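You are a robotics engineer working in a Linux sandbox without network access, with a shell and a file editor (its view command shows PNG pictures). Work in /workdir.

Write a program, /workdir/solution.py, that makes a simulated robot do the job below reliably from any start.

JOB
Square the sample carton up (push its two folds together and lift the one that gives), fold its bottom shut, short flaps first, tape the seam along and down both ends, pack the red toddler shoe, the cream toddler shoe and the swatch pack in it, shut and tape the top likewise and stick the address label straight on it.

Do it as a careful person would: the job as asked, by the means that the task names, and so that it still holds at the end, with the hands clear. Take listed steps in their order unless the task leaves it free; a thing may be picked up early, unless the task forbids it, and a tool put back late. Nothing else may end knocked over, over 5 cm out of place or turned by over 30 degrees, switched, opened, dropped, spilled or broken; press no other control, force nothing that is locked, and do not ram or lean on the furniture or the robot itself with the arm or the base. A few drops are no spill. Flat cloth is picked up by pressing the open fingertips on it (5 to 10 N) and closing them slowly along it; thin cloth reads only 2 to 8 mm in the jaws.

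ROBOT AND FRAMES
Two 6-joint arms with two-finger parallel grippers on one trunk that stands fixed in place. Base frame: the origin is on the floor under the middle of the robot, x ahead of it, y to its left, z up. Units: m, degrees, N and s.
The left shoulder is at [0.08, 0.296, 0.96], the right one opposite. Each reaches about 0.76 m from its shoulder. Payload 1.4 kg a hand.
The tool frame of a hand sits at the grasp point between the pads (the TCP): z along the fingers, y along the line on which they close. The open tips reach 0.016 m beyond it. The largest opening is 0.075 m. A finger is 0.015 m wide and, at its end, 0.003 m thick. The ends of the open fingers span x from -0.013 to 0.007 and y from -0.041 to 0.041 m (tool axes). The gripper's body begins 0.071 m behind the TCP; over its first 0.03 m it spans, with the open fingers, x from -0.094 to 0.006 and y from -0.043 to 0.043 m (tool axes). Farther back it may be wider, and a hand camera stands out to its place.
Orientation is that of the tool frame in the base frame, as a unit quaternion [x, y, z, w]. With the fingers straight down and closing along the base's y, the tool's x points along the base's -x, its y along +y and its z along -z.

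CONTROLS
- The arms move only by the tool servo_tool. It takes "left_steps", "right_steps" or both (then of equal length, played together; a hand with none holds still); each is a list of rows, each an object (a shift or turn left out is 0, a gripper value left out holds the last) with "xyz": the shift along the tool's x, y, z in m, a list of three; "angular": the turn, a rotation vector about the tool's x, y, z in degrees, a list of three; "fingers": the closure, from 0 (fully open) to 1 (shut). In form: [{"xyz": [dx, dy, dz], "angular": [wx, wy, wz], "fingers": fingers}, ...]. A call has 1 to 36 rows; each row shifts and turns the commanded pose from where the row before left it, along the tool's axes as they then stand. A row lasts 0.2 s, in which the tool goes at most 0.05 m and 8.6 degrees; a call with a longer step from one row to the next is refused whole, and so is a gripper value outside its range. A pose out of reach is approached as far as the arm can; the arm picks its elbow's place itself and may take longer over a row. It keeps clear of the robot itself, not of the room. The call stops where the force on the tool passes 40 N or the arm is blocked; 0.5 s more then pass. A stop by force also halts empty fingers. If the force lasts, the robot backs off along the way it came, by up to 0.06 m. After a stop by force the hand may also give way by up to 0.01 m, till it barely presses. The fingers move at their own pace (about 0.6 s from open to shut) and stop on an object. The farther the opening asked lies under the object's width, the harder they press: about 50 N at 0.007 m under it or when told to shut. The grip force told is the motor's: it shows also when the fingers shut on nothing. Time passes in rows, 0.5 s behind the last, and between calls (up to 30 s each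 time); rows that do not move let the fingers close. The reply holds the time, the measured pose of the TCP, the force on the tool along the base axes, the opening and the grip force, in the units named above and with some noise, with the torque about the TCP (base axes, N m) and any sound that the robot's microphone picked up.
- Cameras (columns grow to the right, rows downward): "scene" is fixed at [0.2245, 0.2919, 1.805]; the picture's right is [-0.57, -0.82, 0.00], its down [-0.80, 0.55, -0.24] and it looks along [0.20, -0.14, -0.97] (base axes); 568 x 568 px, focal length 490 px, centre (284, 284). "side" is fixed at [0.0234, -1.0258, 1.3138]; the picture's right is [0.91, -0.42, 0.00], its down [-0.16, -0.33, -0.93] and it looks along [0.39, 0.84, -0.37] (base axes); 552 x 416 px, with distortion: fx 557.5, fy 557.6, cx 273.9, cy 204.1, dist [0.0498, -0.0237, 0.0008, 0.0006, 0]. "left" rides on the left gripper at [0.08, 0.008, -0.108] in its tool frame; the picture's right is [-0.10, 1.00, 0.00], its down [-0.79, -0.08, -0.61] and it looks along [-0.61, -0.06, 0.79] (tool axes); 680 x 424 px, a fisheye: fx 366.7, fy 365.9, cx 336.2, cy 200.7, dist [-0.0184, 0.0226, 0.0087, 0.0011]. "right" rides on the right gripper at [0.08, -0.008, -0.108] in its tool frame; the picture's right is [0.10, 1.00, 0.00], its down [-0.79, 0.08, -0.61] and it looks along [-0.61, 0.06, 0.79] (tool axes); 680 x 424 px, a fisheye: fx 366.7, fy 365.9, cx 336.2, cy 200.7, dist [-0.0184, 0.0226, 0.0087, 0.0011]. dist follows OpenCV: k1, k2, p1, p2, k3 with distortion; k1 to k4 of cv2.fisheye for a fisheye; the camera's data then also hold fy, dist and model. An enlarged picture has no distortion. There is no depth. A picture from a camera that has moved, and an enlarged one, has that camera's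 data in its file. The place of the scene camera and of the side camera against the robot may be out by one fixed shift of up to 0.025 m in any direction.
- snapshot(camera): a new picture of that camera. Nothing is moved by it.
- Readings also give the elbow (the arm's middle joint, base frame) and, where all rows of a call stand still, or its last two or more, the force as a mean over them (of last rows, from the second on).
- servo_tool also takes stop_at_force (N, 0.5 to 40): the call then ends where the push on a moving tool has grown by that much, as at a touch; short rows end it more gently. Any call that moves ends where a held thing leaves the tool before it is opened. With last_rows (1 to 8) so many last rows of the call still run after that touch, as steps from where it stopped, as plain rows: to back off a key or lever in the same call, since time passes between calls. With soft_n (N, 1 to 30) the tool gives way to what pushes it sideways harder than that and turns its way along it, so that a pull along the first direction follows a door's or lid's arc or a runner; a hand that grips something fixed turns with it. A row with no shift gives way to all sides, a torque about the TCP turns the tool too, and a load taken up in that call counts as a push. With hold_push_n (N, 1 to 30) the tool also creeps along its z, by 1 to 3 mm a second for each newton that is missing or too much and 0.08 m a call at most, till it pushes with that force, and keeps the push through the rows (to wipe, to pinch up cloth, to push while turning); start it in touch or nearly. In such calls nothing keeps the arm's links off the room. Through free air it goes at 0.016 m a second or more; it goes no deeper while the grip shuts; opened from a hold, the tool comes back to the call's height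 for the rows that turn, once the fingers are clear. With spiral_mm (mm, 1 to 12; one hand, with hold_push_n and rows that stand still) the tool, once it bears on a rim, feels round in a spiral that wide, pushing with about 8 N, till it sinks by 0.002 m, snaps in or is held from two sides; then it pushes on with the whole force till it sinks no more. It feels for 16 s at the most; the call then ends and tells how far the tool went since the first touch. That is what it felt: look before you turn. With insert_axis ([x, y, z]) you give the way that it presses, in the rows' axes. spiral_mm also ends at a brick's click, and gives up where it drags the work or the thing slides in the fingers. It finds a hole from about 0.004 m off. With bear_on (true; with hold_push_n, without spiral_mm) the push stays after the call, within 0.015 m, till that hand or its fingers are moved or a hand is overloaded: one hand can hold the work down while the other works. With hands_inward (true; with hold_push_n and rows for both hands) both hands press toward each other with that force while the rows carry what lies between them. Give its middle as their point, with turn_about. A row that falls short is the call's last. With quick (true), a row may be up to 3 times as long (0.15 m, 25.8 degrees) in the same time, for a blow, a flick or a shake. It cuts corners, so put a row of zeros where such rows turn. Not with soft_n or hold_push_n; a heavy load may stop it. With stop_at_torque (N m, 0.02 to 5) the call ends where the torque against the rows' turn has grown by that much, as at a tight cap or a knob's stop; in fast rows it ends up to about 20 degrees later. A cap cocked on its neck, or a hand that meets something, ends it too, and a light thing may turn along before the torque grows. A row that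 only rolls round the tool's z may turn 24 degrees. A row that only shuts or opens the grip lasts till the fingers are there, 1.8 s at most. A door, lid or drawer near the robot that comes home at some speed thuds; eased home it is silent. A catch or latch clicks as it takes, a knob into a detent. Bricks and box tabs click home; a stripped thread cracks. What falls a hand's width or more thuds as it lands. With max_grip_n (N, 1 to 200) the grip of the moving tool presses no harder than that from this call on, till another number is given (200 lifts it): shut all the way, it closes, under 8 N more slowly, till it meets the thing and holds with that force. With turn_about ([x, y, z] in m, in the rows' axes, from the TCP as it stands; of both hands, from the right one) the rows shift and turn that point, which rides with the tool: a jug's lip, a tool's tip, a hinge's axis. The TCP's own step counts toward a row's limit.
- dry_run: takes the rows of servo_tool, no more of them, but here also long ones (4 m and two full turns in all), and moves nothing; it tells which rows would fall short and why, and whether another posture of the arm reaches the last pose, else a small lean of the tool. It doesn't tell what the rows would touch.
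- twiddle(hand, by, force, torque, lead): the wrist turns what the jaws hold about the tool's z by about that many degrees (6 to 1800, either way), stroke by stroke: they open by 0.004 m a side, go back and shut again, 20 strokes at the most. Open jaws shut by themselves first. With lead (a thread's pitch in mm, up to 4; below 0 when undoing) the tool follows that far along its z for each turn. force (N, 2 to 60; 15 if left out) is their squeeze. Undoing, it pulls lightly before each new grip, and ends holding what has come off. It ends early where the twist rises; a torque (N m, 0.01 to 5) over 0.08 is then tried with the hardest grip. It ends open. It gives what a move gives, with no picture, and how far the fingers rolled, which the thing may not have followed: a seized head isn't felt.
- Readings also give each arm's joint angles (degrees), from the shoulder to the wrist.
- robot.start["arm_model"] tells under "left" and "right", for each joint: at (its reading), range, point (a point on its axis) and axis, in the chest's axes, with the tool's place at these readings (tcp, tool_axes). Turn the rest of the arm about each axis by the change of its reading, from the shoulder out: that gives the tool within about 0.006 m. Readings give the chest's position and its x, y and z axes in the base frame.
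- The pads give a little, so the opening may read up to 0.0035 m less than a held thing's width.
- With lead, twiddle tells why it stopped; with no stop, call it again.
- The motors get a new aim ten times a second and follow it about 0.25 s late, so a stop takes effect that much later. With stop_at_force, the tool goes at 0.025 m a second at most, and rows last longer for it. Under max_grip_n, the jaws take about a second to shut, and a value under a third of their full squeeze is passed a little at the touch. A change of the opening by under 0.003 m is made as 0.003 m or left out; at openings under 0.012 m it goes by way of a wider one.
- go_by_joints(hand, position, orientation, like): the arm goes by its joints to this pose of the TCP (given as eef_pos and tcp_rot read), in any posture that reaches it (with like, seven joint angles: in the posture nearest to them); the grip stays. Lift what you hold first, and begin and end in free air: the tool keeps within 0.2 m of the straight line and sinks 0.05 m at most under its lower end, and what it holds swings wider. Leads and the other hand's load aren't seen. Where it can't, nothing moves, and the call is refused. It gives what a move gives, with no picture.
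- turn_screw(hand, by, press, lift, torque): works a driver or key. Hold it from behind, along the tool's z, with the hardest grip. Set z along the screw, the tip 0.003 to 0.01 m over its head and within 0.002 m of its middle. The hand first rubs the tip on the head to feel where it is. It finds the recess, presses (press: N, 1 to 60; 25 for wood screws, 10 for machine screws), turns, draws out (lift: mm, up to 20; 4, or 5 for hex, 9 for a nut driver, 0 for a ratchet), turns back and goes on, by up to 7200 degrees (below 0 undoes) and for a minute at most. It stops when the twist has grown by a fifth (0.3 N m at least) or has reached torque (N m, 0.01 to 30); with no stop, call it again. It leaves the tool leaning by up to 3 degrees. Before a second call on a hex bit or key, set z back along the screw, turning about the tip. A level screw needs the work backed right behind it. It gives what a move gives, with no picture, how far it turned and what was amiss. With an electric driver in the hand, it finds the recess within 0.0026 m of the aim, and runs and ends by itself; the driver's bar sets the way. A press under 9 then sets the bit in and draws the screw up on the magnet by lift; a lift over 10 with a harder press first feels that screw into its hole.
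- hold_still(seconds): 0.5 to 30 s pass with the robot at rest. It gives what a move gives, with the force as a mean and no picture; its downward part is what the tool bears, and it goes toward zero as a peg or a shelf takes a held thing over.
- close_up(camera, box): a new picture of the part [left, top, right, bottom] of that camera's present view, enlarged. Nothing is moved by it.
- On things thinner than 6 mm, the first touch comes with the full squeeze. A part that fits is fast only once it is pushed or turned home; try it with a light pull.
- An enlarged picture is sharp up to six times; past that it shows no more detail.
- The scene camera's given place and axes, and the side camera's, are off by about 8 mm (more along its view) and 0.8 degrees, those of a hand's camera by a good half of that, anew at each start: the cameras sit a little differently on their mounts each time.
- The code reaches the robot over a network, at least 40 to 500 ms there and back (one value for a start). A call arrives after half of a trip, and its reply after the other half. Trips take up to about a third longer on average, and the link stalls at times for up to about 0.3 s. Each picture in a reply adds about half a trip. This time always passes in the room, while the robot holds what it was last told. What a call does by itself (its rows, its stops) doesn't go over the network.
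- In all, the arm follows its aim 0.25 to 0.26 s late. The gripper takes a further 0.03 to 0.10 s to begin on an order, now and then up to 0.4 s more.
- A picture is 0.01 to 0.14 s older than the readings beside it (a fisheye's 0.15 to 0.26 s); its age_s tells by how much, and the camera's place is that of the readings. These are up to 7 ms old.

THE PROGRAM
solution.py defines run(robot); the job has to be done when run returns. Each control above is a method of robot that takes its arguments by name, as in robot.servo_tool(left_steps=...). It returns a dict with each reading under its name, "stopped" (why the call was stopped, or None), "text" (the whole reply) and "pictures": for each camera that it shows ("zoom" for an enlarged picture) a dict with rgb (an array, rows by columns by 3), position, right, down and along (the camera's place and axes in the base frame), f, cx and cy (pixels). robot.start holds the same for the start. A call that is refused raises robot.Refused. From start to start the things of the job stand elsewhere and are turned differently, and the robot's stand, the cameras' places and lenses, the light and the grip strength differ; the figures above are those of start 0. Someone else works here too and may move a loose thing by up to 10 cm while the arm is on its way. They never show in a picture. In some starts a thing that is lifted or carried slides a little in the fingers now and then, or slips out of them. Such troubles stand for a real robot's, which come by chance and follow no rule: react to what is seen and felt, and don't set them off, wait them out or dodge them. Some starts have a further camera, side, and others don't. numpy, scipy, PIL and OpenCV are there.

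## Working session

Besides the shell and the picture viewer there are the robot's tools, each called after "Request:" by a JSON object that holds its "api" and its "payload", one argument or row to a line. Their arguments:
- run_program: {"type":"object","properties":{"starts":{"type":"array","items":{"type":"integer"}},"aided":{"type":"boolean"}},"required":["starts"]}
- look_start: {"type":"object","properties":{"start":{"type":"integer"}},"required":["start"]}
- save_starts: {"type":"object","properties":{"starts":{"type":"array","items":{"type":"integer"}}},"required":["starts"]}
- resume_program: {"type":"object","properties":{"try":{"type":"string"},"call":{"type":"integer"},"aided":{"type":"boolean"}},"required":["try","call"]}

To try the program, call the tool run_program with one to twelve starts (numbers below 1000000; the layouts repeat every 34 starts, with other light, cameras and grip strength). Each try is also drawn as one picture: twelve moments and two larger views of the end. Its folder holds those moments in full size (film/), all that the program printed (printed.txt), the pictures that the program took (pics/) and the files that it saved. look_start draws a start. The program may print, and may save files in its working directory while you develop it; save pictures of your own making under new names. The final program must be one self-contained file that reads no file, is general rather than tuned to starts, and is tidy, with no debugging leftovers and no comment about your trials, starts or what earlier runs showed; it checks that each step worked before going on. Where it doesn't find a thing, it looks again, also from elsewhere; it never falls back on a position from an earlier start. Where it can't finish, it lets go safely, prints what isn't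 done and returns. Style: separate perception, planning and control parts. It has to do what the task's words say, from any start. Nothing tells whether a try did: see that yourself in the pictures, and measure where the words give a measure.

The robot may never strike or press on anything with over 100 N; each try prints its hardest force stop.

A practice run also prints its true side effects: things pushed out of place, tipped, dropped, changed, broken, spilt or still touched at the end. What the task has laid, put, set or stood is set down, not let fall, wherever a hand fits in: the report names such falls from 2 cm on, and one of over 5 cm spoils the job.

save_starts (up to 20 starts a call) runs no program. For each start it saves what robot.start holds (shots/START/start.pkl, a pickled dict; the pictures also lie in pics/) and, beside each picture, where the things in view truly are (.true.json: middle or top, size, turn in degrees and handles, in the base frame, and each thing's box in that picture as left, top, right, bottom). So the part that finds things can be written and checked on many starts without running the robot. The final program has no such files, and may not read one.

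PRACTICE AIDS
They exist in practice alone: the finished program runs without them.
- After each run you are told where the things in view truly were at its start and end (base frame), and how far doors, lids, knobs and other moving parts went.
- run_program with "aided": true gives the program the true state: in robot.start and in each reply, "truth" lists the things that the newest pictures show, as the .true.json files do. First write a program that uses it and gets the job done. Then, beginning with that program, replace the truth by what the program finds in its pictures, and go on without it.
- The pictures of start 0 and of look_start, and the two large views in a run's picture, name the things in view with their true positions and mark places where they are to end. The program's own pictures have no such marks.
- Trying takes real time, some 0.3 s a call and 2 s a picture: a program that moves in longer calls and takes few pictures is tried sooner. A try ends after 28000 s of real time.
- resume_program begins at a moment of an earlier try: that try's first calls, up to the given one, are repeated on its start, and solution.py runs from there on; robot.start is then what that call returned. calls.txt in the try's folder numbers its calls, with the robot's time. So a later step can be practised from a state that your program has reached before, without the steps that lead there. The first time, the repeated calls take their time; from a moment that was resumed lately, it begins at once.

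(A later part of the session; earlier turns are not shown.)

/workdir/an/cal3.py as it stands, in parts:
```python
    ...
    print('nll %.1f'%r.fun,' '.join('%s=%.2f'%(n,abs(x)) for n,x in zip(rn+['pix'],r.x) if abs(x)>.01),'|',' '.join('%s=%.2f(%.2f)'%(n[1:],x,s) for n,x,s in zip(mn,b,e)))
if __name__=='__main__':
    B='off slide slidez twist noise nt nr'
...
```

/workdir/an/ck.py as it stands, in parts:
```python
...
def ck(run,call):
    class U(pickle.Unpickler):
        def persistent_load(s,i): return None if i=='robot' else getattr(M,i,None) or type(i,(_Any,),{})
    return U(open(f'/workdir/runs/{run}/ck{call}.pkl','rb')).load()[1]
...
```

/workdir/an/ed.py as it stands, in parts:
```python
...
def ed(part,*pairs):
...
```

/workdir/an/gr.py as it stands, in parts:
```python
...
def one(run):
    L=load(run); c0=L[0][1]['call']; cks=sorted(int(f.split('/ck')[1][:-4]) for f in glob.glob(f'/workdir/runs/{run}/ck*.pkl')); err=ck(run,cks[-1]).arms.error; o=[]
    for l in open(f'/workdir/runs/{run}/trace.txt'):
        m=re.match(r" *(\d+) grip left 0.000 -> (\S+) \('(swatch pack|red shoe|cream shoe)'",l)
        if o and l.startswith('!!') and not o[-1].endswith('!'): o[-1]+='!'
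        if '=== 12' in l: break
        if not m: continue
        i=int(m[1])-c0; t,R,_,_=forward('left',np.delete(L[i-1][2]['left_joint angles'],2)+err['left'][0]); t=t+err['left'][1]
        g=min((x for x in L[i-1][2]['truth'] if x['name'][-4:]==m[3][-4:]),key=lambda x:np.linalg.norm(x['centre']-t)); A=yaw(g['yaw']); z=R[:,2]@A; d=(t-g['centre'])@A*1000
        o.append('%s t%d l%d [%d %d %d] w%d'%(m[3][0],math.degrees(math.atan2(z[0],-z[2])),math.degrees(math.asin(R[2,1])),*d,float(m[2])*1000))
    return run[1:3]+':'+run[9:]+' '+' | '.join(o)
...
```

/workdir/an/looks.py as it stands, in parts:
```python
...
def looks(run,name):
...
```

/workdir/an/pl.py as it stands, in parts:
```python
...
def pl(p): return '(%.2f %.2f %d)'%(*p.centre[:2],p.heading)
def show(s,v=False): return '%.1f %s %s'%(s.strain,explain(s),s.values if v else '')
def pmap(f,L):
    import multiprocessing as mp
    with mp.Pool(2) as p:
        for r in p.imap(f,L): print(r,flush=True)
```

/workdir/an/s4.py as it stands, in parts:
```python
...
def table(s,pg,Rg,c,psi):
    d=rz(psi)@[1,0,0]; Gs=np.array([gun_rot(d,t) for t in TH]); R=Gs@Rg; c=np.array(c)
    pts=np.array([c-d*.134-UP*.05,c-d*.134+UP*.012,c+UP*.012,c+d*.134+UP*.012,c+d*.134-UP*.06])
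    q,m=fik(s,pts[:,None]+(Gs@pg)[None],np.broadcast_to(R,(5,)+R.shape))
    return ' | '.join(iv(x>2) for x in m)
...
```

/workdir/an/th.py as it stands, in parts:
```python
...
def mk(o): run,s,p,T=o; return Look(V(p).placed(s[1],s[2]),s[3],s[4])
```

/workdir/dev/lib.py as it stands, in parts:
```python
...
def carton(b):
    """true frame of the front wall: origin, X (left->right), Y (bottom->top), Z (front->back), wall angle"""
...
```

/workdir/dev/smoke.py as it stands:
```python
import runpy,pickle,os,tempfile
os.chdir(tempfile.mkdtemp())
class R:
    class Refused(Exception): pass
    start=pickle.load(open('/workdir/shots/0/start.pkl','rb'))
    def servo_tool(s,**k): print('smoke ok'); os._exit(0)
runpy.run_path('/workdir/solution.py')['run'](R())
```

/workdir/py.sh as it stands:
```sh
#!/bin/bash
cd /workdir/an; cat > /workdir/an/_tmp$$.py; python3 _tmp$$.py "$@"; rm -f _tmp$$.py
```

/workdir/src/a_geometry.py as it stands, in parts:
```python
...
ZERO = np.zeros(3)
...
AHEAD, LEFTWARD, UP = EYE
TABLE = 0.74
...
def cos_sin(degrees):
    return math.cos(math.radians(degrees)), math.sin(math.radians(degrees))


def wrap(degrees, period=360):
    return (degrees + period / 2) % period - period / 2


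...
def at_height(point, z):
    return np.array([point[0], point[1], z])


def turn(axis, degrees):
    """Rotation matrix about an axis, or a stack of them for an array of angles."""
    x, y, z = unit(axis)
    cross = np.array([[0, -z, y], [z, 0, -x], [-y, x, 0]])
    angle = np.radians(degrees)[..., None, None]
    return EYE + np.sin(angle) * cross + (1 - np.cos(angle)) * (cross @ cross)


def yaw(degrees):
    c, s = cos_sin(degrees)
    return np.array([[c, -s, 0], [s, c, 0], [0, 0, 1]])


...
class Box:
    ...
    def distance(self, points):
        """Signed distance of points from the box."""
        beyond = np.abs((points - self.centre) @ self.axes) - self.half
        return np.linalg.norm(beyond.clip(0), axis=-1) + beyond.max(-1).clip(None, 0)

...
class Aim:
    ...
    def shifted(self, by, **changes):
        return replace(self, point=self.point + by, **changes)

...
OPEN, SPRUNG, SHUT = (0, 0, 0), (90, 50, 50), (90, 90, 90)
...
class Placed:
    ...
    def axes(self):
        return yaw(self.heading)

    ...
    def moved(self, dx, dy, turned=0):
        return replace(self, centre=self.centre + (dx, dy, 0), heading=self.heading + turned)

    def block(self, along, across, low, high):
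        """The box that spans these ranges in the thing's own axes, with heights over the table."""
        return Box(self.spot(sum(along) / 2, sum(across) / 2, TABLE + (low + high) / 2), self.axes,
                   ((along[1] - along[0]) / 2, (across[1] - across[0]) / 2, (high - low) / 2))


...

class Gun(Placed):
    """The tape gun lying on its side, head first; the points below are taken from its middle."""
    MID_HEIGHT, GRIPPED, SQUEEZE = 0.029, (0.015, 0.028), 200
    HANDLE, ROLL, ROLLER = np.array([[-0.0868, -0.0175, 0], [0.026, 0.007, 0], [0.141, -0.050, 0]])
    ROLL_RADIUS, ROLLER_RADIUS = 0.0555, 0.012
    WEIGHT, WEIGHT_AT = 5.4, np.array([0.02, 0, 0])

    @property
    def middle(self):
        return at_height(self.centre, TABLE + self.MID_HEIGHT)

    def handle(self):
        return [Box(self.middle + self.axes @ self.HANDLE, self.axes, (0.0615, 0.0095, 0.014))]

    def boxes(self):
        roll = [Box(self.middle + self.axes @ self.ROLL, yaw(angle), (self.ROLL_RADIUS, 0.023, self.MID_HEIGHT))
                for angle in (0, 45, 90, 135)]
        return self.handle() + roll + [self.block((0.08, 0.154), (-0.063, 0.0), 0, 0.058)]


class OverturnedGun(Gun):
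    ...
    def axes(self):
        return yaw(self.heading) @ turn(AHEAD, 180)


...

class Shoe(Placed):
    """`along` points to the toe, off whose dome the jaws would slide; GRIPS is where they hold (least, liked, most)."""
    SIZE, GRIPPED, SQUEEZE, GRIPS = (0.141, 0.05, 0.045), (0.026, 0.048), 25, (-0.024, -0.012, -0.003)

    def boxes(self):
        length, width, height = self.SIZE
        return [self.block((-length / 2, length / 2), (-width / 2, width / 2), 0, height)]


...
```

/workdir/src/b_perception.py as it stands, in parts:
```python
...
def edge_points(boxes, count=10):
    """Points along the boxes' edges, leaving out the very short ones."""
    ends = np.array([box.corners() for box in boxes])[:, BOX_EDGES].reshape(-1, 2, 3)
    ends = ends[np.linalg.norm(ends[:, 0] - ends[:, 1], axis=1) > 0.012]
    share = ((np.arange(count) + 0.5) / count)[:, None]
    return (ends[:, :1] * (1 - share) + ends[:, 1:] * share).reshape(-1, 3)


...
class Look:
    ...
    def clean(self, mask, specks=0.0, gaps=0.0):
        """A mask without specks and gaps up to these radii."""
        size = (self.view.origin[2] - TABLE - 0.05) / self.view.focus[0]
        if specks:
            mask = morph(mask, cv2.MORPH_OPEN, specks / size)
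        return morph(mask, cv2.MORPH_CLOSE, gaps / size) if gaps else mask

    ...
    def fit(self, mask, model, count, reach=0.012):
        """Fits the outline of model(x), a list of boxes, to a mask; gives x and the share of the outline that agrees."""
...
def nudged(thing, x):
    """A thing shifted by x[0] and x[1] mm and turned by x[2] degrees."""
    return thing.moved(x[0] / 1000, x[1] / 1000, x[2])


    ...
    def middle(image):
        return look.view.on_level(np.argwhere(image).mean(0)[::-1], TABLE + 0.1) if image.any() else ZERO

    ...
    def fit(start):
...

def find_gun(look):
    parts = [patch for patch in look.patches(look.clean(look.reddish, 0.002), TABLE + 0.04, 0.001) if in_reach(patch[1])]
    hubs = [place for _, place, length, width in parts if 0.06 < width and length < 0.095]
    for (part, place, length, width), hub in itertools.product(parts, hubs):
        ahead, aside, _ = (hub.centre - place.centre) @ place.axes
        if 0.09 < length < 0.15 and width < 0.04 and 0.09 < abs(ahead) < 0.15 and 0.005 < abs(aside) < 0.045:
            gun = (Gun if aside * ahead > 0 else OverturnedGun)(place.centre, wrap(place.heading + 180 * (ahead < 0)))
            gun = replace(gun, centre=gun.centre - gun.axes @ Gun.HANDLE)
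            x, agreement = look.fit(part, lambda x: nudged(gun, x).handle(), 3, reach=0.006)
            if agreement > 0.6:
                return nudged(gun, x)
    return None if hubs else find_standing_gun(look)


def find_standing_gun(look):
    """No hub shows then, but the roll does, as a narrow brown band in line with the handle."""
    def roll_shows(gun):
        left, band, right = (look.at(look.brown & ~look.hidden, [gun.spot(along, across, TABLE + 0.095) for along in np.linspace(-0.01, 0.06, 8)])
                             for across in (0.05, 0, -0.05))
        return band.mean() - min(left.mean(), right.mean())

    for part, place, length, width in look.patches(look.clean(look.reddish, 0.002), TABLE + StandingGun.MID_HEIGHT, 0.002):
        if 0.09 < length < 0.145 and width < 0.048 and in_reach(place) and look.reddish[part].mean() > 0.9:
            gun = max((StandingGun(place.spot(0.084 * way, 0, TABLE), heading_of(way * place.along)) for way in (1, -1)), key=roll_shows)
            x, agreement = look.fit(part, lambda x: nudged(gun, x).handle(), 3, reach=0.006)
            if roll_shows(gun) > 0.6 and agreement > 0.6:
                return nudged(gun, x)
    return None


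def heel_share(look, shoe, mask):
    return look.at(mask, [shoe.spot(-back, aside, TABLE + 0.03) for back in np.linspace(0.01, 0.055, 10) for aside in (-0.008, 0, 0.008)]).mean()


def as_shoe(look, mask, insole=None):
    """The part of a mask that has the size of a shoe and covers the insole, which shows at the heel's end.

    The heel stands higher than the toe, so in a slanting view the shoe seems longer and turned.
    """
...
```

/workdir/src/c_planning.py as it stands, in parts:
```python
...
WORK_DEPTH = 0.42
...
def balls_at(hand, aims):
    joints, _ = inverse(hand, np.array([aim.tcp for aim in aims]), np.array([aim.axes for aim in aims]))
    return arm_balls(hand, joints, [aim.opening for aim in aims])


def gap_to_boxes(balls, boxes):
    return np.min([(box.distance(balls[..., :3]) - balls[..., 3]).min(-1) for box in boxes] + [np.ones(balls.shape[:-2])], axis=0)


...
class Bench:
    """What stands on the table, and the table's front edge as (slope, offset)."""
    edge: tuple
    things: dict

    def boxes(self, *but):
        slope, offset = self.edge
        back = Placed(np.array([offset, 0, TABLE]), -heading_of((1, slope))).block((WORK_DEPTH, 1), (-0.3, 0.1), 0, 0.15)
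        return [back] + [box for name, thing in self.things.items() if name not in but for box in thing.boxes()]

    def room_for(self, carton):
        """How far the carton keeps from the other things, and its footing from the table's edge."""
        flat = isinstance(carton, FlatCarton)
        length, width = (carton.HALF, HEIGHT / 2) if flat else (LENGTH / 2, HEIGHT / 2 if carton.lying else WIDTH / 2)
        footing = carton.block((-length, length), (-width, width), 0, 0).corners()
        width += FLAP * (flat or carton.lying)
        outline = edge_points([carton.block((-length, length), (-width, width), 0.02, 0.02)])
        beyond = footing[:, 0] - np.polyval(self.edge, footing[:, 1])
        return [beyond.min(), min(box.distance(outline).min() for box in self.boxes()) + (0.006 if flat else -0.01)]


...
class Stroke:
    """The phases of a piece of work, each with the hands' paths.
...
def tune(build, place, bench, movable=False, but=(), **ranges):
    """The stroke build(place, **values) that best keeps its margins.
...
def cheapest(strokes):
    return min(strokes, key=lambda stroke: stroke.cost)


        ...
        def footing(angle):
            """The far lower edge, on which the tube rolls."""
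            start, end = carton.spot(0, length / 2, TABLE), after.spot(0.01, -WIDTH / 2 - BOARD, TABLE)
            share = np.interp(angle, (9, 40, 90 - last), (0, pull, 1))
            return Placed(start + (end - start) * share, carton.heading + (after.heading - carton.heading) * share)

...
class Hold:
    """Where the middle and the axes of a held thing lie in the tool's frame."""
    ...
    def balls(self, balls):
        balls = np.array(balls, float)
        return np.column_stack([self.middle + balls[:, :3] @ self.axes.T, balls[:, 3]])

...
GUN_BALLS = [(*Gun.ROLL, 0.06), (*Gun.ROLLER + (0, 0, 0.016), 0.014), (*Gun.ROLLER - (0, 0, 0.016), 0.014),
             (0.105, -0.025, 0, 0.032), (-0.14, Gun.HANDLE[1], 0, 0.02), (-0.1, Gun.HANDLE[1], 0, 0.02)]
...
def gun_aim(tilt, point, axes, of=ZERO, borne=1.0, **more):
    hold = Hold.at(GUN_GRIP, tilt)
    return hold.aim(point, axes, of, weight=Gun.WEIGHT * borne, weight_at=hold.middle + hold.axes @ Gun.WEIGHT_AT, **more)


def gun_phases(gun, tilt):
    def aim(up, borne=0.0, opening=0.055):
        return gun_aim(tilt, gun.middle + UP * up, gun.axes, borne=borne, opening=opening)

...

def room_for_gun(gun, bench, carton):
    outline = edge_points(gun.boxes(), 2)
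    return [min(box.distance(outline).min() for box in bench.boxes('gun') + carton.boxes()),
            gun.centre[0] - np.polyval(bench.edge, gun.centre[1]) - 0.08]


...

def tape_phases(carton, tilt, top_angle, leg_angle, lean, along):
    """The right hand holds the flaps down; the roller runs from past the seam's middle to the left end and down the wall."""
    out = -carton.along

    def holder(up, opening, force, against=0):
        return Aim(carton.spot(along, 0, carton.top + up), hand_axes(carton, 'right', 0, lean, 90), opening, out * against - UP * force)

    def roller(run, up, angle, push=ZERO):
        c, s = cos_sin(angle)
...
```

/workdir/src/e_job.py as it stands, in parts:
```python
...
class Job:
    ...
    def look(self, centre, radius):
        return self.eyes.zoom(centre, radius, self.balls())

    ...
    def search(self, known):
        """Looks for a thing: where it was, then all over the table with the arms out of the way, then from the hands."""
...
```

```bash
cd /workdir && sed -n 600,640p src/c_planning.py; grep -n "MID_HEIGHT\|StandingGun\|OverturnedGun\|in_reach\|WORK_DEPTH\|NEAR_HOME\|\.SQUEEZE" src/*.py dev/h.py dev/smoke.py an/fake.py an/th.py an/looks.py an/ck.py | cut -c1-150; cat an/ck.py an/looks.py an/th.py an/ed.py
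```

```text
    return tune(build, carton, bench, movable, last=(54, 58, 59, 2), lean=(36, 44, 54), along=(0.072, 0.08, 0.088), **LONG_FLAP_POSTURES)


# --- Taping ---

@dataclass(frozen=True)
class Hold:
    """Where the middle and the axes of a held thing lie in the tool's frame."""
    middle: np.ndarray
    axes: np.ndarray

    @staticmethod
    def at(point, tilt):
        """The hold of a tool that grips this point of the thing from above, its fingers tilted toward the thing's x."""
        tool = turn(LEFTWARD, -tilt) @ np.diag([-1.0, 1, -1])
        return Hold(-tool.T @ point, tool.T)

    def balls(self, balls):
        balls = np.array(balls, float)
        return np.column_stack([self.middle + balls[:, :3] @ self.axes.T, balls[:, 3]])

    def aim(self, point, axes, of=ZERO, **more):
        """The aim that brings the thing's point `of` there and gives the thing these axes."""
        return Aim(point, axes @ self.axes.T, at=self.middle + self.axes @ of, **more)


GUN_GRIP = np.array([-0.056, Gun.HANDLE[1], -0.002])
GUN_BALLS = [(*Gun.ROLL, 0.06), (*Gun.ROLLER + (0, 0, 0.016), 0.014), (*Gun.ROLLER - (0, 0, 0.016), 0.014),
             (0.105, -0.025, 0, 0.032), (-0.14, Gun.HANDLE[1], 0, 0.02), (-0.1, Gun.HANDLE[1], 0, 0.02)]
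SEAM_SWAY, LEG_SWAY = 0.002, -0.005
NEAR_HOME = {'goal_x': (-0.1, 0, 0.05), 'goal_y': (-0.05, 0, 0.05), 'goal_turn': (-30, 0, 30)}


def gun_aim(tilt, point, axes, of=ZERO, borne=1.0, **more):
    hold = Hold.at(GUN_GRIP, tilt)
    return hold.aim(point, axes, of, weight=Gun.WEIGHT * borne, weight_at=hold.middle + hold.axes @ Gun.WEIGHT_AT, **more)


def gun_phases(gun, tilt):
    def aim(up, borne=0.0, opening=0.055):
src/a_geometry.py:331:    MID_HEIGHT, GRIPPED, SQUEEZE = 0.029, (0.015, 0.028), 200
src/a_geometry.py:338:        return at_height(self.centre, TABLE + self.MID_HEIGHT)
src/a_geometry.py:344:        roll = [Box(self.middle + self.axes @ self.ROLL, yaw(angle), (self.ROLL_RADIUS, 0.023, self.MID_HEIGHT))
src/a_geometry.py:349:class OverturnedGun(Gun):
src/a_geometry.py:357:class StandingGun(Gun):
src/a_geometry.py:359:    MID_HEIGHT, GRIPPED = 0.02, (0.027, 0.042)
src/b_perception.py:183:def in_reach(place):
src/b_perception.py:280:    parts = [patch for patch in look.patches(look.clean(look.reddish, 0.002), TABLE + 0.04, 0.001) if in_reach(patch[1])]
src/b_perception.py:285:            gun = (Gun if aside * ahead > 0 else OverturnedGun)(place.centre, wrap(place.heading + 180 * (ahead < 0)))
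src/b_perception.py:300:    for part, place, length, width in look.patches(look.clean(look.reddish, 0.002), TABLE + StandingGun.MID_HEIGHT, 0.002):
src/b_perception.py:301:        if 0.09 < length < 0.145 and width < 0.048 and in_reach(place) and look.reddish[part].mean() > 0.9:
src/b_perception.py:302:            gun = max((StandingGun(place.spot(0.084 * way, 0, TABLE), heading_of(way * place.along)) for way in (1, -1)), key=
src/b_perception.py:321:        if (0.125 - 0.015 * along < length < 0.157 + 0.045 * along and 0.041 < width < 0.062 + 0.015 * across and in_reach(pla
src/b_perception.py:347:        if length < 0.095 and width < 0.045 and length > 1.6 * width and in_reach(place) and look.reddish[rim].mean() < 0.1:
src/b_perception.py:360:    ends = [patch for patch in look.patches(mask, TABLE + Swatch.SIZE[2], 0.0003) if in_reach(patch[1]) and patch[2] < 0.09]
src/b_perception.py:373:        if not (length < 0.19 and width > 0.1 and in_reach(place)):
src/c_planning.py:20:WORK_DEPTH = 0.42
src/c_planning.py:68:        back = Placed(np.array([offset, 0, TABLE]), -heading_of((1, slope))).block((WORK_DEPTH, 1), (-0.3, 0.1), 0, 0.15)
src/c_planning.py:631:NEAR_HOME = {'goal_x': (-0.1, 0, 0.05), 'goal_y': (-0.05, 0, 0.05), 'goal_turn': (-30, 0, 30)}
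src/c_planning.py:675:                         roll=(45, 60, 65), **NEAR_HOME) for flip in (0, 180))
src/c_planning.py:683:        after, other_flip = home.moved(goal_x, goal_y, goal_turn), flip + 180 * isinstance(gun, OverturnedGun)
src/c_planning.py:689:        upright = length - Gun.MID_HEIGHT
src/c_planning.py:702:    return cheapest(tune(partial(build, flip=flip), carton, bench, movable, ['gun'], ahead=(0, 0.12, 0.2), **tilts, **NEAR_HOME)
src/e_job.py:293:        arms.grip(hand, 0, squeeze or self.bench.things[name].SQUEEZE)
src/e_job.py:536:            stroke = self.ready(partial(plan_lay_gun if isinstance(gun, StandingGun) else plan_right_gun, home=self.gun_home))
src/e_job.py:538:            self.grasp('gun', phases, None if isinstance(gun, StandingGun) else 18)
from pl import *
import pickle
class _Any:
    def __init__(s,*a,**k): pass
def ck(run,call):
    class U(pickle.Unpickler):
        def persistent_load(s,i): return None if i=='robot' else getattr(M,i,None) or type(i,(_Any,),{})
    return U(open(f'/workdir/runs/{run}/ck{call}.pkl','rb')).load()[1]
BN=['tip']*2+['fing']*8+['palm']*6+['wr1','wr2','stalk','cam']+['motor','fend','f8','f6','f4','bulge','elb','u1','u2','u3','u4']
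def nearest(b,boxes):
    d=np.min([x.distance(b[:,:3])-b[:,3] for x in boxes],0); o={}
    for n,v in zip(BN,d): o[n]=min(o.get(n,999),round(v*1000))
    return {k:v for k,v in o.items() if v<25}
"""all recorded looks of a finder"""
from cal import *
def sees(run):
    f=open(f'/workdir/runs/{run}/see.pkl','rb'); out=[]
    while 1:
        try: out.append(pickle.load(f))
        except Exception: return out
def looks(run,name):
    L=None
    for s in sees(run):
        if s[0]!=name: continue
        L=L or load(run); base=L[0][1].get('call',0) if isinstance(L,list) else 0
        try: r=L[s[5]]
        except Exception: continue
        p=r[2]['pictures']
        if 'zoom' in p: yield s,Look(V(p['zoom']).placed(s[1],s[2]),s[3],s[4])
from looks import *
D=pickle.load(open('/workdir/an/things.pkl','rb'))
def mk(o): run,s,p,T=o; return Look(V(p).placed(s[1],s[2]),s[3],s[4])
import glob
def ed(part,*pairs):
    f=glob.glob(f'/workdir/src/{part}_*.py')[0] if len(part)==1 else '/workdir/'+part; s=open(f).read()
    for a,b in zip(pairs[::2],pairs[1::2]):
        if isinstance(a,tuple):
            assert s.count(a[0])==1,(s.count(a[0]),a[0]); i=s.index(a[0]); j=s.index(a[1],i+1) if a[1] else len(s); s=s[:i]+b+s[j:]
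        else:
            assert s.count(a)==1,(s.count(a),a); s=s.replace(a,b)
    open(f,'w').write(s)
```

```bash
cd /workdir && ./py.sh <<'E'
from ed import ed
ed('a',('class Gun(Placed):','class Shoe(Placed):'),'''@dataclass(frozen=True)
class Gun(Placed):
    """The tape gun, head first. It is canted from its proper side about its length, and its head is pitched up.

    RESTS holds the cant and pitch in which it can come to rest; the points below are taken from its middle.
    """
    cant: float = 0.0
    pitch: float = 0.0
    RESTS = ((0, 0), (180, 0), (90, 7), (270, 22))
    GRIPPED, SQUEEZE = (0.015, 0.044), 200
    HANDLE, ROLL, ROLLER = np.array([[-0.0868, -0.0175, 0], [0.026, 0.007, 0], [0.141, -0.050, 0]])
    ROLL_RADIUS, ROLLER_RADIUS, HALF_WIDTH = 0.0555, 0.012, 0.029
    WEIGHT, WEIGHT_AT = 5.4, np.array([0.02, 0, 0])

    @property
    def frame(self):
        return self.axes @ turn(LEFTWARD, -self.pitch) @ turn(AHEAD, self.cant)

    def point(self, of):
        """Where a point of it lies while its roll rests on the table."""
        c, s = cos_sin(self.cant)
        roll_height = self.HALF_WIDTH * abs(c) + self.ROLL_RADIUS * abs(s)
        return at_height(self.centre, TABLE + roll_height - self.frame[2] @ self.ROLL) + np.asarray(of) @ self.frame.T

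    def handle(self):
        return [Box(self.point(self.HANDLE), self.frame, (0.0615, 0.0095, 0.014))]

    def boxes(self):
        frame, (hub, head) = self.frame, self.point([self.ROLL, (0.117, -0.0315, 0)])
        roll = [Box(hub, frame @ yaw(angle), (self.ROLL_RADIUS, 0.023, self.HALF_WIDTH)) for angle in (0, 45, 90, 135)]
        return self.handle() + roll + [Box(head, frame, (0.037, 0.0315, self.HALF_WIDTH))]

    def is_like(self, other):
        return (self.cant == other.cant and np.linalg.norm((self.centre - other.centre)[:2]) < 0.028
                and abs(wrap(self.heading - other.heading)) < 15)


''')
ed('b',('def find_gun(look):','def find_shoe'),'''def find_gun(look):
    patches = look.patches(look.clean(look.reddish, 0.002), TABLE + 0.04, 0.001)
    parts = [patch for patch in patches if in_reach(patch[1], 0.9)]
    hubs = [place for _, place, length, width in parts if 0.06 < width and length < 0.095]
    for (part, place, length, width), hub in itertools.product(parts, hubs):
        ahead, aside, _ = (hub.centre - place.centre) @ place.axes
        if 0.09 < length < 0.15 and width < 0.04 and 0.09 < abs(ahead) < 0.15 and 0.005 < abs(aside) < 0.045:
            gun = gun_with_handle(look, part, Gun(place.centre, place.heading + 180 * (ahead < 0), 180 * (aside * ahead < 0)))
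            if gun:
                return gun
    for part, place, length, width in () if hubs else parts:
        if 0.085 < length < 0.15 and 0.02 < width < 0.05 and look.reddish[part].mean() > 0.9:
            guns = [gun_with_handle(look, part, Gun(place.centre, place.heading + way, *rest)) for way in (0, 180) for rest in Gun.RESTS[2:]]
            gun = max(filter(None, guns), key=partial(standing_head_shows, look), default=None)
            if gun and standing_head_shows(look, gun) > 0.7:
                return gun
    return None


def gun_with_handle(look, part, gun):
    """The gun whose handle covers a part of the picture; the one given has its middle there."""
    gun = replace(gun, centre=at_height(2 * gun.centre - gun.point(Gun.HANDLE), TABLE + 0.04), heading=wrap(gun.heading))
    x, agreement = look.fit(part, lambda x: nudged(gun, x).handle(), 3, reach=0.006)
    return nudged(gun, x) if agreement > 0.6 else None


def standing_head_shows(look, gun):
    """No hub shows on a gun that stands, but its roll does, as a narrow brown band; its roller tells which way up it is."""
    def brown(points):
        return look.at(look.brown & ~look.hidden, points).mean()

    rim = gun.point(Gun.ROLL) + turn(gun.across, np.linspace(-40, 40, 8)) @ UP * (Gun.ROLL_RADIUS - 0.005)
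    left, band, right = (brown(rim + gun.across * across) for across in (0.05, 0, -0.05))
    roller, beyond = (brown(gun.point([Gun.ROLLER + (ahead, 0, z) for z in (-0.01, 0, 0.01, 0.02)])) for ahead in (0, 0.026))
    return band - min(left, right) + 0.3 * (roller - beyond)


''',
'''def in_reach(place):
    return 0.15 < place.centre[0] < 0.78 and''','''def in_reach(place, farthest=0.78):
    return 0.15 < place.centre[0] < farthest and''')
ed('c','WORK_DEPTH = 0.42\n','',
'''    """What stands on the table, and the table's front edge as (slope, offset)."""
    edge: tuple
    things: dict
''','''    """What stands on the table, the table's front edge as (slope, offset), and how deep its middle is free."""
    edge: tuple
    things: dict
    depth: float = 0.42

    def beyond_edge(self, points):
        return points[..., 0] - np.polyval(self.edge, points[..., 1])
''',
'block((WORK_DEPTH, 1)','block((self.depth, 1)',
'''        beyond = footing[:, 0] - np.polyval(self.edge, footing[:, 1])
        return [beyond.min(), min''','''        return [self.beyond_edge(footing).min(), min''',
"NEAR_HOME = {'goal_x': (-0.1, 0, 0.05), 'goal_y': (-0.05, 0, 0.05), 'goal_turn': (-30, 0, 30)}\n",'',
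'gun_aim(tilt, gun.middle + UP * up, gun.axes,','gun_aim(tilt, gun.point(ZERO) + UP * up, gun.axes,',
('def room_for_gun(','def tape_phases'),'''def plan_carry_gun(carton, bench, home, rolled, movable):
    """The gun is taken by its handle, rolled by so much and set down as near to its home as the arm allows."""
    gun = bench.things['gun']
    others = bench.boxes('gun') + carton.boxes()
    deeper = replace(bench, depth=max(bench.depth, bench.beyond_edge(edge_points(gun.handle())).max() + 0.03))

    def build(carton, flip, grip, tilt, lean, goal_x, goal_y, goal_turn):
        after = replace(home.moved(goal_x, goal_y, goal_turn), cant=gun.cant + rolled, pitch=0 if rolled else gun.pitch)
        hold = Hold.at((grip, Gun.HANDLE[1], 0), tilt, lean - gun.cant, flip)

        def aim(gun, up, borne=0.0, opening=0.0, back=0.0):
            held = hold.aim(gun.point(hold.grip) + UP * up, gun.frame, hold.grip, opening=opening, **hold.bearing(Gun, borne))
            return held.shifted(-held.axes[:, 2] * back)

        phases = {'reach': [aim(gun, 0.03, 0, 0.06, 0.09), aim(gun, 0.006, 0, 0.06, 0.05)],
                  'grasp': [aim(gun, 0, 0, 0.06)],
                  'lift': [aim(gun, 0.016, 1), aim(gun, 0.07, 1)],
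                  'over': [aim(after, 0.07, 1)],
                  'lay': [aim(after, 0.01, 1), aim(after, 0)],
                  'go': [aim(after, 0, 0, 0.06), aim(after, 0.004, 0, 0.06, 0.05), aim(after, 0.03, 0, 0.06, 0.09)]}
        lowest = balls_at('left', phases['grasp'] + phases['go'][:1])
        outline = edge_points(after.boxes(), 2)
        gaps = [*(lowest[..., 2].min(-1) - TABLE + 0.006), gap_to_boxes(lowest[0], gun.boxes()[1:]) + 0.006,
                min(box.distance(outline).min() for box in others), bench.beyond_edge(after.centre) - 0.08]
        return Stroke({name: {'left': path} for name, path in phases.items()}, carton.boxes(), 0, load=hold.balls(GUN_BALLS),
                      gaps=gaps, result=after)

    return cheapest(tune(partial(build, flip=flip), carton, deeper, movable, ['gun'], grip=(-0.095, -0.066, -0.056), tilt=(-50, 20, 60),
                         lean=(-65, 0, 65, 3), goal_x=(-0.15, 0, 0.1), goal_y=(-0.1, 0, 0.15), goal_turn=(-150, 0, 150, 2))
                    for flip in (0, 180))


def plan_fetch_gun(carton, bench, home, movable=False):
    """A fallen gun is brought home. If the arm has room, it is rolled so far that it topples onto the next rest toward its proper side."""
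    gun = bench.things['gun']
    plain = plan_carry_gun(carton, bench, home, 0, movable)
    if not gun.cant:
        return plain
    rolling = plan_carry_gun(carton, bench, home, {90: -62, 180: 86, 270: 62}[gun.cant], movable)
    return rolling if rolling.sound or plain.result.is_like(gun) else plain


''',
('    @staticmethod\n    def at(point, tilt):','    def balls(self, balls):'),'''    @staticmethod
    def at(point, tilt, lean=0, roll=0):
        """The hold of a tool that grips this point of the thing from above, its fingers tilted toward the thing's x and leant about it."""
        tool = turn(AHEAD, lean) @ turn(LEFTWARD, -tilt) @ yaw(roll) @ np.diag([-1.0, 1, -1])
        return Hold(-tool.T @ point, tool.T)

    @property
    def grip(self):
        """The point of the thing that lies between the pads."""
        return -self.middle @ self.axes

    def bearing(self, thing, share):
        return {'weight': thing.WEIGHT * share, 'weight_at': self.middle + self.axes @ thing.WEIGHT_AT}

''',
'weight=Gun.WEIGHT * borne, weight_at=hold.middle + hold.axes @ Gun.WEIGHT_AT, **more)','**hold.bearing(Gun, borne), **more)')
E
grep -n "polyval" src/*.py; grep -n "^def find_shoe" src/b_perception.py; cat an/pl.py an/cal.py | head -50
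```

```text
src/b_perception.py:31:        angle = angle * np.polyval([*self.fisheye[::-1], 1], angle ** 2)
src/c_planning.py:78:        beyond = footing[:, 0] - np.polyval(self.edge, footing[:, 1])
src/c_planning.py:649:            gun.centre[0] - np.polyval(bench.edge, gun.centre[1]) - 0.08]
import os; os.environ['OMP_NUM_THREADS']=os.environ['OPENBLAS_NUM_THREADS']='1'
from log import *
import json,time
M=src('a','b','c','d','e'); globals().update({k:v for k,v in M.__dict__.items() if k[0]!='_'})
LAY=json.load(open('/workdir/an/layouts.json'))
def layout(s):
    d=LAY[str(s)]; P=lambda C,k,o=0:C(np.array(d[k][0]),d[k][1]+o)
    return P(FlatCarton,'flat'),Bench(tuple(d['edge']),{'gun':P(Gun,'red tape gun'),'label':P(Label,'address label',-90),'red shoe':P(Shoe,'red shoe'),'cream shoe':P(Shoe,'cream shoe'),'swatch pack':P(Swatch,'swatch pack')})
_tune=M.tune
def tune2(build,place,bench,movable=False,but=(),**r):
    last={}
    def b2(p,**v): last.update(v); return build(p,**v)
    s=_tune(b2,place,bench,movable,but,**r); s.values={k:round(float(v),3 if abs(v)<1.01 else 0) for k,v in last.items()}; s.values.update(getattr(build,'keywords',{})); s.bench=bench; s.but=but; return s
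M.tune=tune2
_rep=M.replace
def rep2(o,**k):
    n=_rep(o,**k)
    if hasattr(o,'values'): n.values,n.bench,n.but=o.values,o.bench,o.but
    return n
M.replace=rep2
def explain(s,lim=.6):
    names=[n for n,p in s.phases.items() for i in range(max(len(x) for x in p.values()))]; out=[]; arms=[]
    def add(tag,v):
        if v.max()>lim: out.append('%s@%s %.1f'%(tag,names[v.argmax()],v.max()))
    for h,t in s.tracks().items():
        q,sl=inverse(h,np.array([a.tcp for a in t]),np.array([a.axes for a in t])); b=arm_balls(h,q,[a.opening for a in t]); i=sl.argmin()
        m=np.minimum(q[i]-JOINT_LOW,JOINT_HIGH-q[i]); add(h[0]+':'+('q%d=%d'%(m.argmin()+1,q[i][m.argmin()]) if m.min()<=sl[i]+1e-6 else 'reach'),1-sl/JOINT_MARGIN)
        for n,th in s.bench.things.items():
            if n not in s.but: add(h[0]+':'+n,1-gap_to_boxes(b,th.boxes())/CLEARANCE)
        add(h[0]+':back',1-gap_to_boxes(b,s.bench.boxes()[:1])/CLEARANCE); add(h[0]+':work',1-(gap_to_boxes(b[:,s.bare:],s.work)+s.snug)/CLEARANCE); add(h[0]+':rt',1-gap_to_robot_and_table(b)/CLEARANCE)
        arms.append(arm_balls(h,q,[a.opening for a in t],s.load if h=='left' else NO_BALLS))
    if len(arms)==2: add('arms',1-(gap_between(*arms)-.004)/CLEARANCE)
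    out+=['gap%d %.1f'%(i,1-g/CLEARANCE) for i,g in enumerate(s.gaps) if 1-g/CLEARANCE>lim]
    return ' '.join(out)
def pl(p): return '(%.2f %.2f %d)'%(*p.centre[:2],p.heading)
def show(s,v=False): return '%.1f %s %s'%(s.strain,explain(s),s.values if v else '')
def pmap(f,L):
    import multiprocessing as mp
    with mp.Pool(2) as p:
        for r in p.imap(f,L): print(r,flush=True)
"""offline calibration from a run's log"""
from ck import *
import glob,re
H={}; exec(open('/workdir/dev/h.py').read().split('def _true_carton')[1].split('def _mm')[0].join(['def _true_carton','']),M.__dict__,H)
def V(p): return View({**p,'rgb':cv2.imdecode(p['rgb'],1) if p['rgb'].ndim<3 else p['rgb']})
def data(run):
    f=open(f'/workdir/runs/{run}/log.pkl','rb'); HL={'left':[],'right':[]}; T={}
    while 1:
        n,kw,r=pickle.load(f); T.update(names(r.get('truth')))
        if 'left_joint angles' in r: rd=rTraceback (most recent call last):
  File "/workdir/an/_tmp16944.py", line 40, in <module>
    ed('b',('def find_gun(look):','def find_shoe'),'''def find_gun(look):
    ~~^^^^^^^^^^^^^^^^^^^^^^^^^^^^^^^^^^^^^^^^^^^^^^^^^^^^^^^^^^^^^^^^^^^
        patches = look.patches(look.clean(look.reddish, 0.002), TABLE + 0.04, 0.001)
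        ^^^^^^^^^^^^^^^^^^^^^^^^^^^^^^^^^^^^^^^^^^^^^^^^^^^^^^^^^^^^^^^^^^^^^^^^^^^^
    ...<37 lines>...
        return 0.15 < place.centre[0] < 0.78 and''','''def in_reach(place, farthest=0.78):
        ^^^^^^^^^^^^^^^^^^^^^^^^^^^^^^^^^^^^^^^^^^^^^^^^^^^^^^^^^^^^^^^^^^^^^^^^^^^^^^^^^^
        return 0.15 < place.centre[0] < farthest and''')
        ^^^^^^^^^^^^^^^^^^^^^^^^^^^^^^^^^^^^^^^^^^^^^^^^
  File "/workdir/an/ed.py", line 6, in ed
    assert s.count(a[0])==1,(s.count(a[0]),a[0]); i=s.index(a[0]); j=s.index(a[1],i+1) if a[1] else len(s); s=s[:i]+b+s[j:]
                                                                     ~~~~~~~^^^^^^^^^^
ValueError: substring not found
```

```bash
cd /workdir && cat py.sh; ls an/_tmp* 2>/dev/null; grep -n "^def " src/b_perception.py | sed -n '/find_standing/,+2p'; ls -t /tmp/bash_jobs.*/ | head -3
```

```text
#!/bin/bash
cd /workdir/an; cat > /workdir/an/_tmp$$.py; python3 _tmp$$.py "$@"; rm -f _tmp$$.py
293:def find_standing_gun(look):
309:def heel_share(look, shoe, mask):
313:def as_shoe(look, mask, insole=None):
2e1059ee8e55
4bdc2fdf5a6f
```

```bash
cd /workdir && sed -i 's/rm -f _tmp\$\$.py/[ -f _last.py ] \&\& mv _last.py _last2.py; mv _tmp$$.py _last.py/' py.sh && ./py.sh <<'E'
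from ed import ed
ed('b',('def find_gun(look):','def heel_share'),'''def find_gun(look):
    patches = look.patches(look.clean(look.reddish, 0.002), TABLE + 0.04, 0.001)
    parts = [patch for patch in patches if in_reach(patch[1], 0.9)]
    hubs = [place for _, place, length, width in parts if 0.06 < width and length < 0.095]
    for (part, place, length, width), hub in itertools.product(parts, hubs):
        ahead, aside, _ = (hub.centre - place.centre) @ place.axes
        if 0.09 < length < 0.15 and width < 0.04 and 0.09 < abs(ahead) < 0.15 and 0.005 < abs(aside) < 0.045:
            gun = gun_with_handle(look, part, Gun(place.centre, place.heading + 180 * (ahead < 0), 180 * (aside * ahead < 0)))
            if gun:
                return gun
    for part, place, length, width in () if hubs else parts:
        if 0.085 < length < 0.15 and 0.02 < width < 0.05 and look.reddish[part].mean() > 0.9:
            guns = [gun_with_handle(look, part, Gun(place.centre, place.heading + way, *rest)) for way in (0, 180) for rest in Gun.RESTS[2:]]
            gun = max(filter(None, guns), key=partial(standing_head_shows, look), default=None)
            if gun and standing_head_shows(look, gun) > 0.7:
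                return gun
    return None


def gun_with_handle(look, part, gun):
    """The gun whose handle covers a part of the picture; the one given has its middle there."""
    gun = replace(gun, centre=at_height(2 * gun.centre - gun.point(Gun.HANDLE), TABLE + 0.04), heading=wrap(gun.heading))
    x, agreement = look.fit(part, lambda x: nudged(gun, x).handle(), 3, reach=0.006)
    return nudged(gun, x) if agreement > 0.6 else None


def standing_head_shows(look, gun):
    """No hub shows on a gun that stands, but its roll does, as a narrow brown band; its roller tells which way up it is."""
    def brown(points):
        return look.at(look.brown & ~look.hidden, points).mean()

    rim = gun.point(Gun.ROLL) + turn(gun.across, np.linspace(-40, 40, 8)) @ UP * (Gun.ROLL_RADIUS - 0.005)
    left, band, right = (brown(rim + gun.across * across) for across in (0.05, 0, -0.05))
    roller, beyond = (brown(gun.point([Gun.ROLLER + (ahead, 0, z) for z in (-0.01, 0, 0.01, 0.02)])) for ahead in (0, 0.026))
    return band - min(left, right) + 0.3 * (roller - beyond)


''',
'''def in_reach(place):
    return 0.15 < place.centre[0] < 0.78 and''','''def in_reach(place, farthest=0.78):
    return 0.15 < place.centre[0] < farthest and''')
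ed('c','WORK_DEPTH = 0.42\n','',
'''    """What stands on the table, and the table's front edge as (slope, offset)."""
    edge: tuple
    things: dict
''','''    """What stands on the table, the table's front edge as (slope, offset), and how deep its middle is free."""
    edge: tuple
    things: dict
    depth: float = 0.42

    def beyond_edge(self, points):
        return points[..., 0] - np.polyval(self.edge, points[..., 1])
''',
'block((WORK_DEPTH, 1)','block((self.depth, 1)',
'''        beyond = footing[:, 0] - np.polyval(self.edge, footing[:, 1])
        return [beyond.min(), min''','''        return [self.beyond_edge(footing).min(), min''',
"NEAR_HOME = {'goal_x': (-0.1, 0, 0.05), 'goal_y': (-0.05, 0, 0.05), 'goal_turn': (-30, 0, 30)}\n",'',
'gun_aim(tilt, gun.middle + UP * up, gun.axes,','gun_aim(tilt, gun.point(ZERO) + UP * up, gun.axes,',
('def room_for_gun(','def tape_phases'),'''def plan_carry_gun(carton, bench, home, rolled, movable):
    """The gun is taken by its handle, rolled by so much and set down as near to its home as the arm allows."""
    gun = bench.things['gun']
    deeper = replace(bench, depth=max(bench.depth, bench.beyond_edge(edge_points(gun.handle())).max() + 0.03))

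    def build(carton, flip, grip, tilt, lean, goal_x, goal_y, goal_turn):
        after = replace(home.moved(goal_x, goal_y, goal_turn), cant=gun.cant + rolled, pitch=0 if rolled else gun.pitch)
        hold = Hold.at((grip, Gun.HANDLE[1], 0), tilt, lean - gun.cant, flip)

        def aim(gun, up, borne=0.0, opening=0.0, back=0.0):
            held = hold.aim(gun.point(hold.grip) + UP * up, gun.frame, hold.grip, opening=opening, **hold.bearing(Gun, borne))
            return held.shifted(-held.axes[:, 2] * back)

        phases = {'reach': [aim(gun, 0.03, 0, 0.06, 0.09), aim(gun, 0.006, 0, 0.06, 0.05)],
                  'grasp': [aim(gun, 0, 0, 0.06)],
                  'lift': [aim(gun, 0.016, 1), aim(gun, 0.07, 1)],
                  'over': [aim(after, 0.07, 1)],
                  'lay': [aim(after, 0.01, 1), aim(after, 0)],
                  'go': [aim(after, 0, 0, 0.06), aim(after, 0.004, 0, 0.06, 0.05), aim(after, 0.03, 0, 0.06, 0.09)]}
        lowest, outline = balls_at('left', phases['grasp'] + phases['go'][:1]), edge_points(after.boxes(), 2)
        gaps = [*(lowest[..., 2].min(-1) - TABLE + 0.012), gap_to_boxes(lowest[0], gun.boxes()[1:]) + 0.006,
                min(box.distance(outline).min() for box in bench.boxes('gun') + carton.boxes()), bench.beyond_edge(after.centre) - 0.08]
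        return Stroke({name: {'left': path} for name, path in phases.items()}, carton.boxes(), 0, load=hold.balls(GUN_BALLS),
                      gaps=gaps, result=after)

    return cheapest(tune(partial(build, flip=flip), carton, deeper, movable, ['gun'], grip=(-0.095, -0.066, -0.056), tilt=(-50, 20, 60),
                         lean=(-65, 0, 65, 3), goal_x=(-0.15, 0, 0.1), goal_y=(-0.1, 0, 0.15), goal_turn=(-150, 0, 150, 2))
                    for flip in (0, 180))


def plan_fetch_gun(carton, bench, home, movable=False):
    """A fallen gun is brought home. If the arm has room, it is rolled so far that it topples onto the next rest toward its proper side."""
    gun = bench.things['gun']
    plain = plan_carry_gun(carton, bench, home, 0, movable)
    if not gun.cant:
        return plain
    rolling = plan_carry_gun(carton, bench, home, {90: -62, 180: 86, 270: 62}[gun.cant], movable)
    return rolling if rolling.sound or plain.result.is_like(gun) else plain


''',
('    @staticmethod\n    def at(point, tilt):','    def balls(self, balls):'),'''    @staticmethod
    def at(point, tilt, lean=0, roll=0):
        """The hold of a tool that grips this point of the thing from above, its fingers tilted toward the thing's x and leant about it."""
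        tool = turn(AHEAD, lean) @ turn(LEFTWARD, -tilt) @ yaw(roll) @ np.diag([-1.0, 1, -1])
        return Hold(-tool.T @ point, tool.T)

    @property
    def grip(self):
        """The point of the thing that lies between the pads."""
        return -self.middle @ self.axes

    def bearing(self, thing, share):
        return {'weight': thing.WEIGHT * share, 'weight_at': self.middle + self.axes @ thing.WEIGHT_AT}

''',
'weight=Gun.WEIGHT * borne, weight_at=hold.middle + hold.axes @ Gun.WEIGHT_AT, **more)','**hold.bearing(Gun, borne), **more)')
E
./py.sh <<'E'
from th import *
def t(o):
    run,s,p,T=o
    if s[0]!='gun': return None
    f=find_gun(mk(o)); old=s[7]; tr=s[8]
    if (f is None)!=(old is None): return run,s[5],'new',f and (pl(f),f.cant),'old',old and (old[0],old[1]['centre'].round(3),round(old[1]['heading'])),'true',tr and (tr[1]['centre'],tr[1]['heading'])
    if f and (np.linalg.norm((f.centre-old[1]['centre'])[:2])>.002): return run,'diff',pl(f),f.cant,old
    return 'same' if f else 'none'
import collections
from multiprocessing import Pool
R=Pool(2).map(t,D); print(collections.Counter(r for r in R if isinstance(r,str)))
for r in R:
    if isinstance(r,tuple): print(r)
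for run in ('055_start70','060_start86','061_start86','064_start106','064_start109','064_start110'):
    try:
        o=[]
        for s,l in looks(run,'gun'):
            if s[5]>150:
                f=find_gun(l)
                if f: o.append((s[5],pl(f),f.cant))
        print(run,o[:8])
    except Exception as e: print(run,e)
E
```

```text
Counter({'same': 105, 'none': 1})
('060_start86', 512, 'new', ('(0.51 0.05 9)', 90), 'old', None, 'true', (array([0.506, 0.051, 0.786]), 10.0))
('060_start86', 514, 'new', ('(0.51 0.05 10)', 90), 'old', None, 'true', (array([0.506, 0.051, 0.786]), 10.0))
('060_start86', 516, 'new', ('(0.51 0.05 9)', 90), 'old', None, 'true', (array([0.506, 0.051, 0.786]), 10.0))
055_start70 [(212, '(0.50 0.14 8)', np.int64(0)), (414, '(0.50 0.14 8)', np.int64(0))]
060_start86 [(184, '(0.52 0.13 8)', np.int64(0)), (473, '(0.52 0.13 8)', np.int64(0)), (512, '(0.51 0.05 9)', 90), (514, '(0.51 0.05 10)', 90), (516, '(0.51 0.05 9)', 90), (519, '(0.51 0.05 9)', 90), (521, '(0.51 0.05 9)', 90), (566, '(0.51 0.05 9)', 90)]
061_start86 []
064_start106 [(180, '(0.60 0.21 3)', np.int64(0)), (221, '(0.60 0.20 2)', np.int64(0)), (427, '(0.59 0.21 3)', np.int64(0)), (501, '(0.59 0.21 3)', np.int64(0))]
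064_start109 [(191, '(0.49 0.23 15)', np.int64(0)), (404, '(0.48 0.23 15)', np.int64(0)), (479, '(0.49 0.23 16)', np.int64(0))]
064_start110 [(151, '(0.41 0.23 10)', np.int64(0)), (183, '(0.54 0.08 -161)', np.int64(0)), (188, '(0.54 0.08 -161)', np.int64(0)), (193, '(0.54 0.08 -161)', np.int64(0)), (198, '(0.54 0.08 -161)', np.int64(0)), (203, '(0.54 0.08 -161)', np.int64(0)), (208, '(0.54 0.08 -161)', np.int64(0))]
```

```bash
cd /workdir && cat > an/fetch.py <<'E'
from ck import *
import glob,re
def state(run,step):
    cs=sorted(int(re.search(r'ck(\d+)',f)[1]) for f in glob.glob(f'/workdir/runs/{run}/ck*.pkl')); j=ck(run,cs[step]); return j
def chain(j,gun,carton=None,v=False):
    c=carton or replace(j.carton,upper=SHUT); b=replace(j.bench,things=dict(j.bench.things)); home=b.things['gun']; o=[]
    for i in range(5):
        if gun.is_like(home): o.append('HOME'); break
        b.things['gun']=gun; t=time.time(); s=plan_fetch_gun(c,b,home); r=s.result
        o.append('%s c%d: %s -> %s c%d [%.0fs]'%(pl(gun),gun.cant,show(s,v),pl(r),r.cant,time.time()-t))
        if s.strain>2: o.append('FAIL'); break
        if r.is_like(gun): o.append('STAY'); break
        cant=round(r.cant/90)*90%360; gun=replace(r,cant=cant,pitch=dict(Gun.RESTS)[cant],heading=wrap(r.heading))
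    return o
if __name__=='__main__':
    def f(a):
        run,step,g,c=a; j=state(run,step); c=replace(j.carton,upper=SHUT,centre=np.array([*c[:2],.8]),heading=c[2])
        return run+' home '+pl(j.bench.things['gun'])+'\n  '+'\n  '.join(chain(j,Gun(np.array([*g[:2],.78]),*g[2:]),c,True))
    pmap(f,[('064_start106',14,(.803,.347,-107,270,22),(.513,-.072,-101)),('064_start109',14,(.779,.278,-110,270,22),(.487,-.139,-107)),
      ('064_start110',5,(.539,.078,-162,0,0),(.39,-.1,-120)),('060_start86',14,(.506,.051,10,90,7),(.48,-.11,-100)),
      ('064_start109',14,(.55,.25,-60,180,0),(.487,-.139,-107)),('064_start110',5,(.5,.2,-20,180,0),(.39,-.1,-120))])
E
cd an && time python3 fetch.py
```

```text
064_start106 home (0.59 0.21 4)
  (0.80 0.35 -107) c270: 3.9 l:reach@grasp 3.9 {'grip': -0.056, 'tilt': -12.0, 'lean': 65.0, 'goal_x': -0.026, 'goal_y': 0.017, 'goal_turn': -32.0, 'flip': 0} -> (0.56 0.23 -28) c270 [1s]
  FAIL
064_start109 home (0.49 0.23 15)
  (0.78 0.28 -110) c270: 1.1 l:reach@grasp 0.7 gap2 1.1 {'grip': -0.056, 'tilt': -7.0, 'lean': 65.0, 'goal_x': -0.001, 'goal_y': 0.013, 'goal_turn': -35.0, 'flip': 0} -> (0.48 0.24 -19) c270 [2s]
  (0.48 0.24 -19) c270: 0.0  {'grip': -0.067, 'tilt': 25.0, 'lean': -4.0, 'goal_x': -0.0, 'goal_y': 0.005, 'goal_turn': -15.0, 'flip': 0} -> (0.48 0.23 0) c332 [1s]
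  (0.48 0.23 0) c0: 0.0  {'grip': -0.067, 'tilt': 24.0, 'lean': 0.141, 'goal_x': 0.0, 'goal_y': 0.0, 'goal_turn': 0.0, 'flip': 0} -> (0.49 0.23 15) c0 [1s]
  HOME
064_start110 home (0.41 0.23 9)
  (0.54 0.08 -162) c0: 0.0  {'grip': -0.064, 'tilt': -19.0, 'lean': 11.0, 'goal_x': -0.01, 'goal_y': -0.013, 'goal_turn': 39.0, 'flip': 180} -> (0.40 0.22 48) c0 [1s]
  (0.40 0.22 48) c0: 0.0  {'grip': -0.067, 'tilt': 24.0, 'lean': 0.141, 'goal_x': 0.0, 'goal_y': 0.0, 'goal_turn': 0.0, 'flip': 0} -> (0.41 0.23 9) c0 [0s]
  HOME
060_start86 home (0.52 0.13 8)
  (0.51 0.05 10) c90: 1.4 l:work@grasp 1.4 {'grip': -0.056, 'tilt': 40.0, 'lean': -14.0, 'goal_x': 0.0, 'goal_y': 0.0, 'goal_turn': -0.0, 'flip': 0} -> (0.52 0.13 8) c90 [1s]
  (0.52 0.13 8) c90: 0.0  {'grip': -0.067, 'tilt': 24.0, 'lean': 0.068, 'goal_x': 0.0, 'goal_y': 0.0, 'goal_turn': 0.0, 'flip': 0} -> (0.52 0.13 8) c28 [1s]
  HOME
064_start109 home (0.49 0.23 15)
  (0.55 0.25 -60) c180: 0.0  {'grip': -0.063, 'tilt': 26.0, 'lean': -9.0, 'goal_x': -0.021, 'goal_y': 0.032, 'goal_turn': -24.0, 'flip': 0} -> (0.46 0.26 -8) c266 [1s]
  (0.46 0.26 -8) c270: 0.0  {'grip': -0.067, 'tilt': 23.0, 'lean': -5.0, 'goal_x': -0.0, 'goal_y': 0.005, 'goal_turn': -16.0, 'flip': 0} -> (0.48 0.23 0) c332 [1s]
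  (0.48 0.23 0) c0: 0.0  {'grip': -0.067, 'tilt': 24.0, 'lean': 0.141, 'goal_x': 0.0, 'goal_y': 0.0, 'goal_turn': 0.0, 'flip': 0} -> (0.49 0.23 15) c0 [1s]
  HOME
064_start110 home (0.41 0.23 9)
  (0.50 0.20 -20) c180: 0.0  {'grip': -0.067, 'tilt': 20.0, 'lean': -12.0, 'goal_x': 0.038, 'goal_y': 0.032, 'goal_turn': -29.0, 'flip': 0} -> (0.45 0.26 -19) c266 [2s]
  (0.45 0.26 -19) c270: 0.5  {'grip': -0.068, 'tilt': 15.0, 'lean': -2.0, 'goal_x': 0.024, 'goal_y': 0.06, 'goal_turn': -26.0, 'flip': 0} -> (0.43 0.29 -15) c332 [1s]
  (0.43 0.29 -15) c0: 1.1 l:red shoe@grasp 1.1 {'grip': -0.066, 'tilt': 21.0, 'lean': 4.0, 'goal_x': 0.0, 'goal_y': 0.0, 'goal_turn': 0.0, 'flip': 0} -> (0.41 0.23 9) c0 [1s]
  HOME
real	0m8.223s
user	0m12.543s
sys	0m0.151s
```

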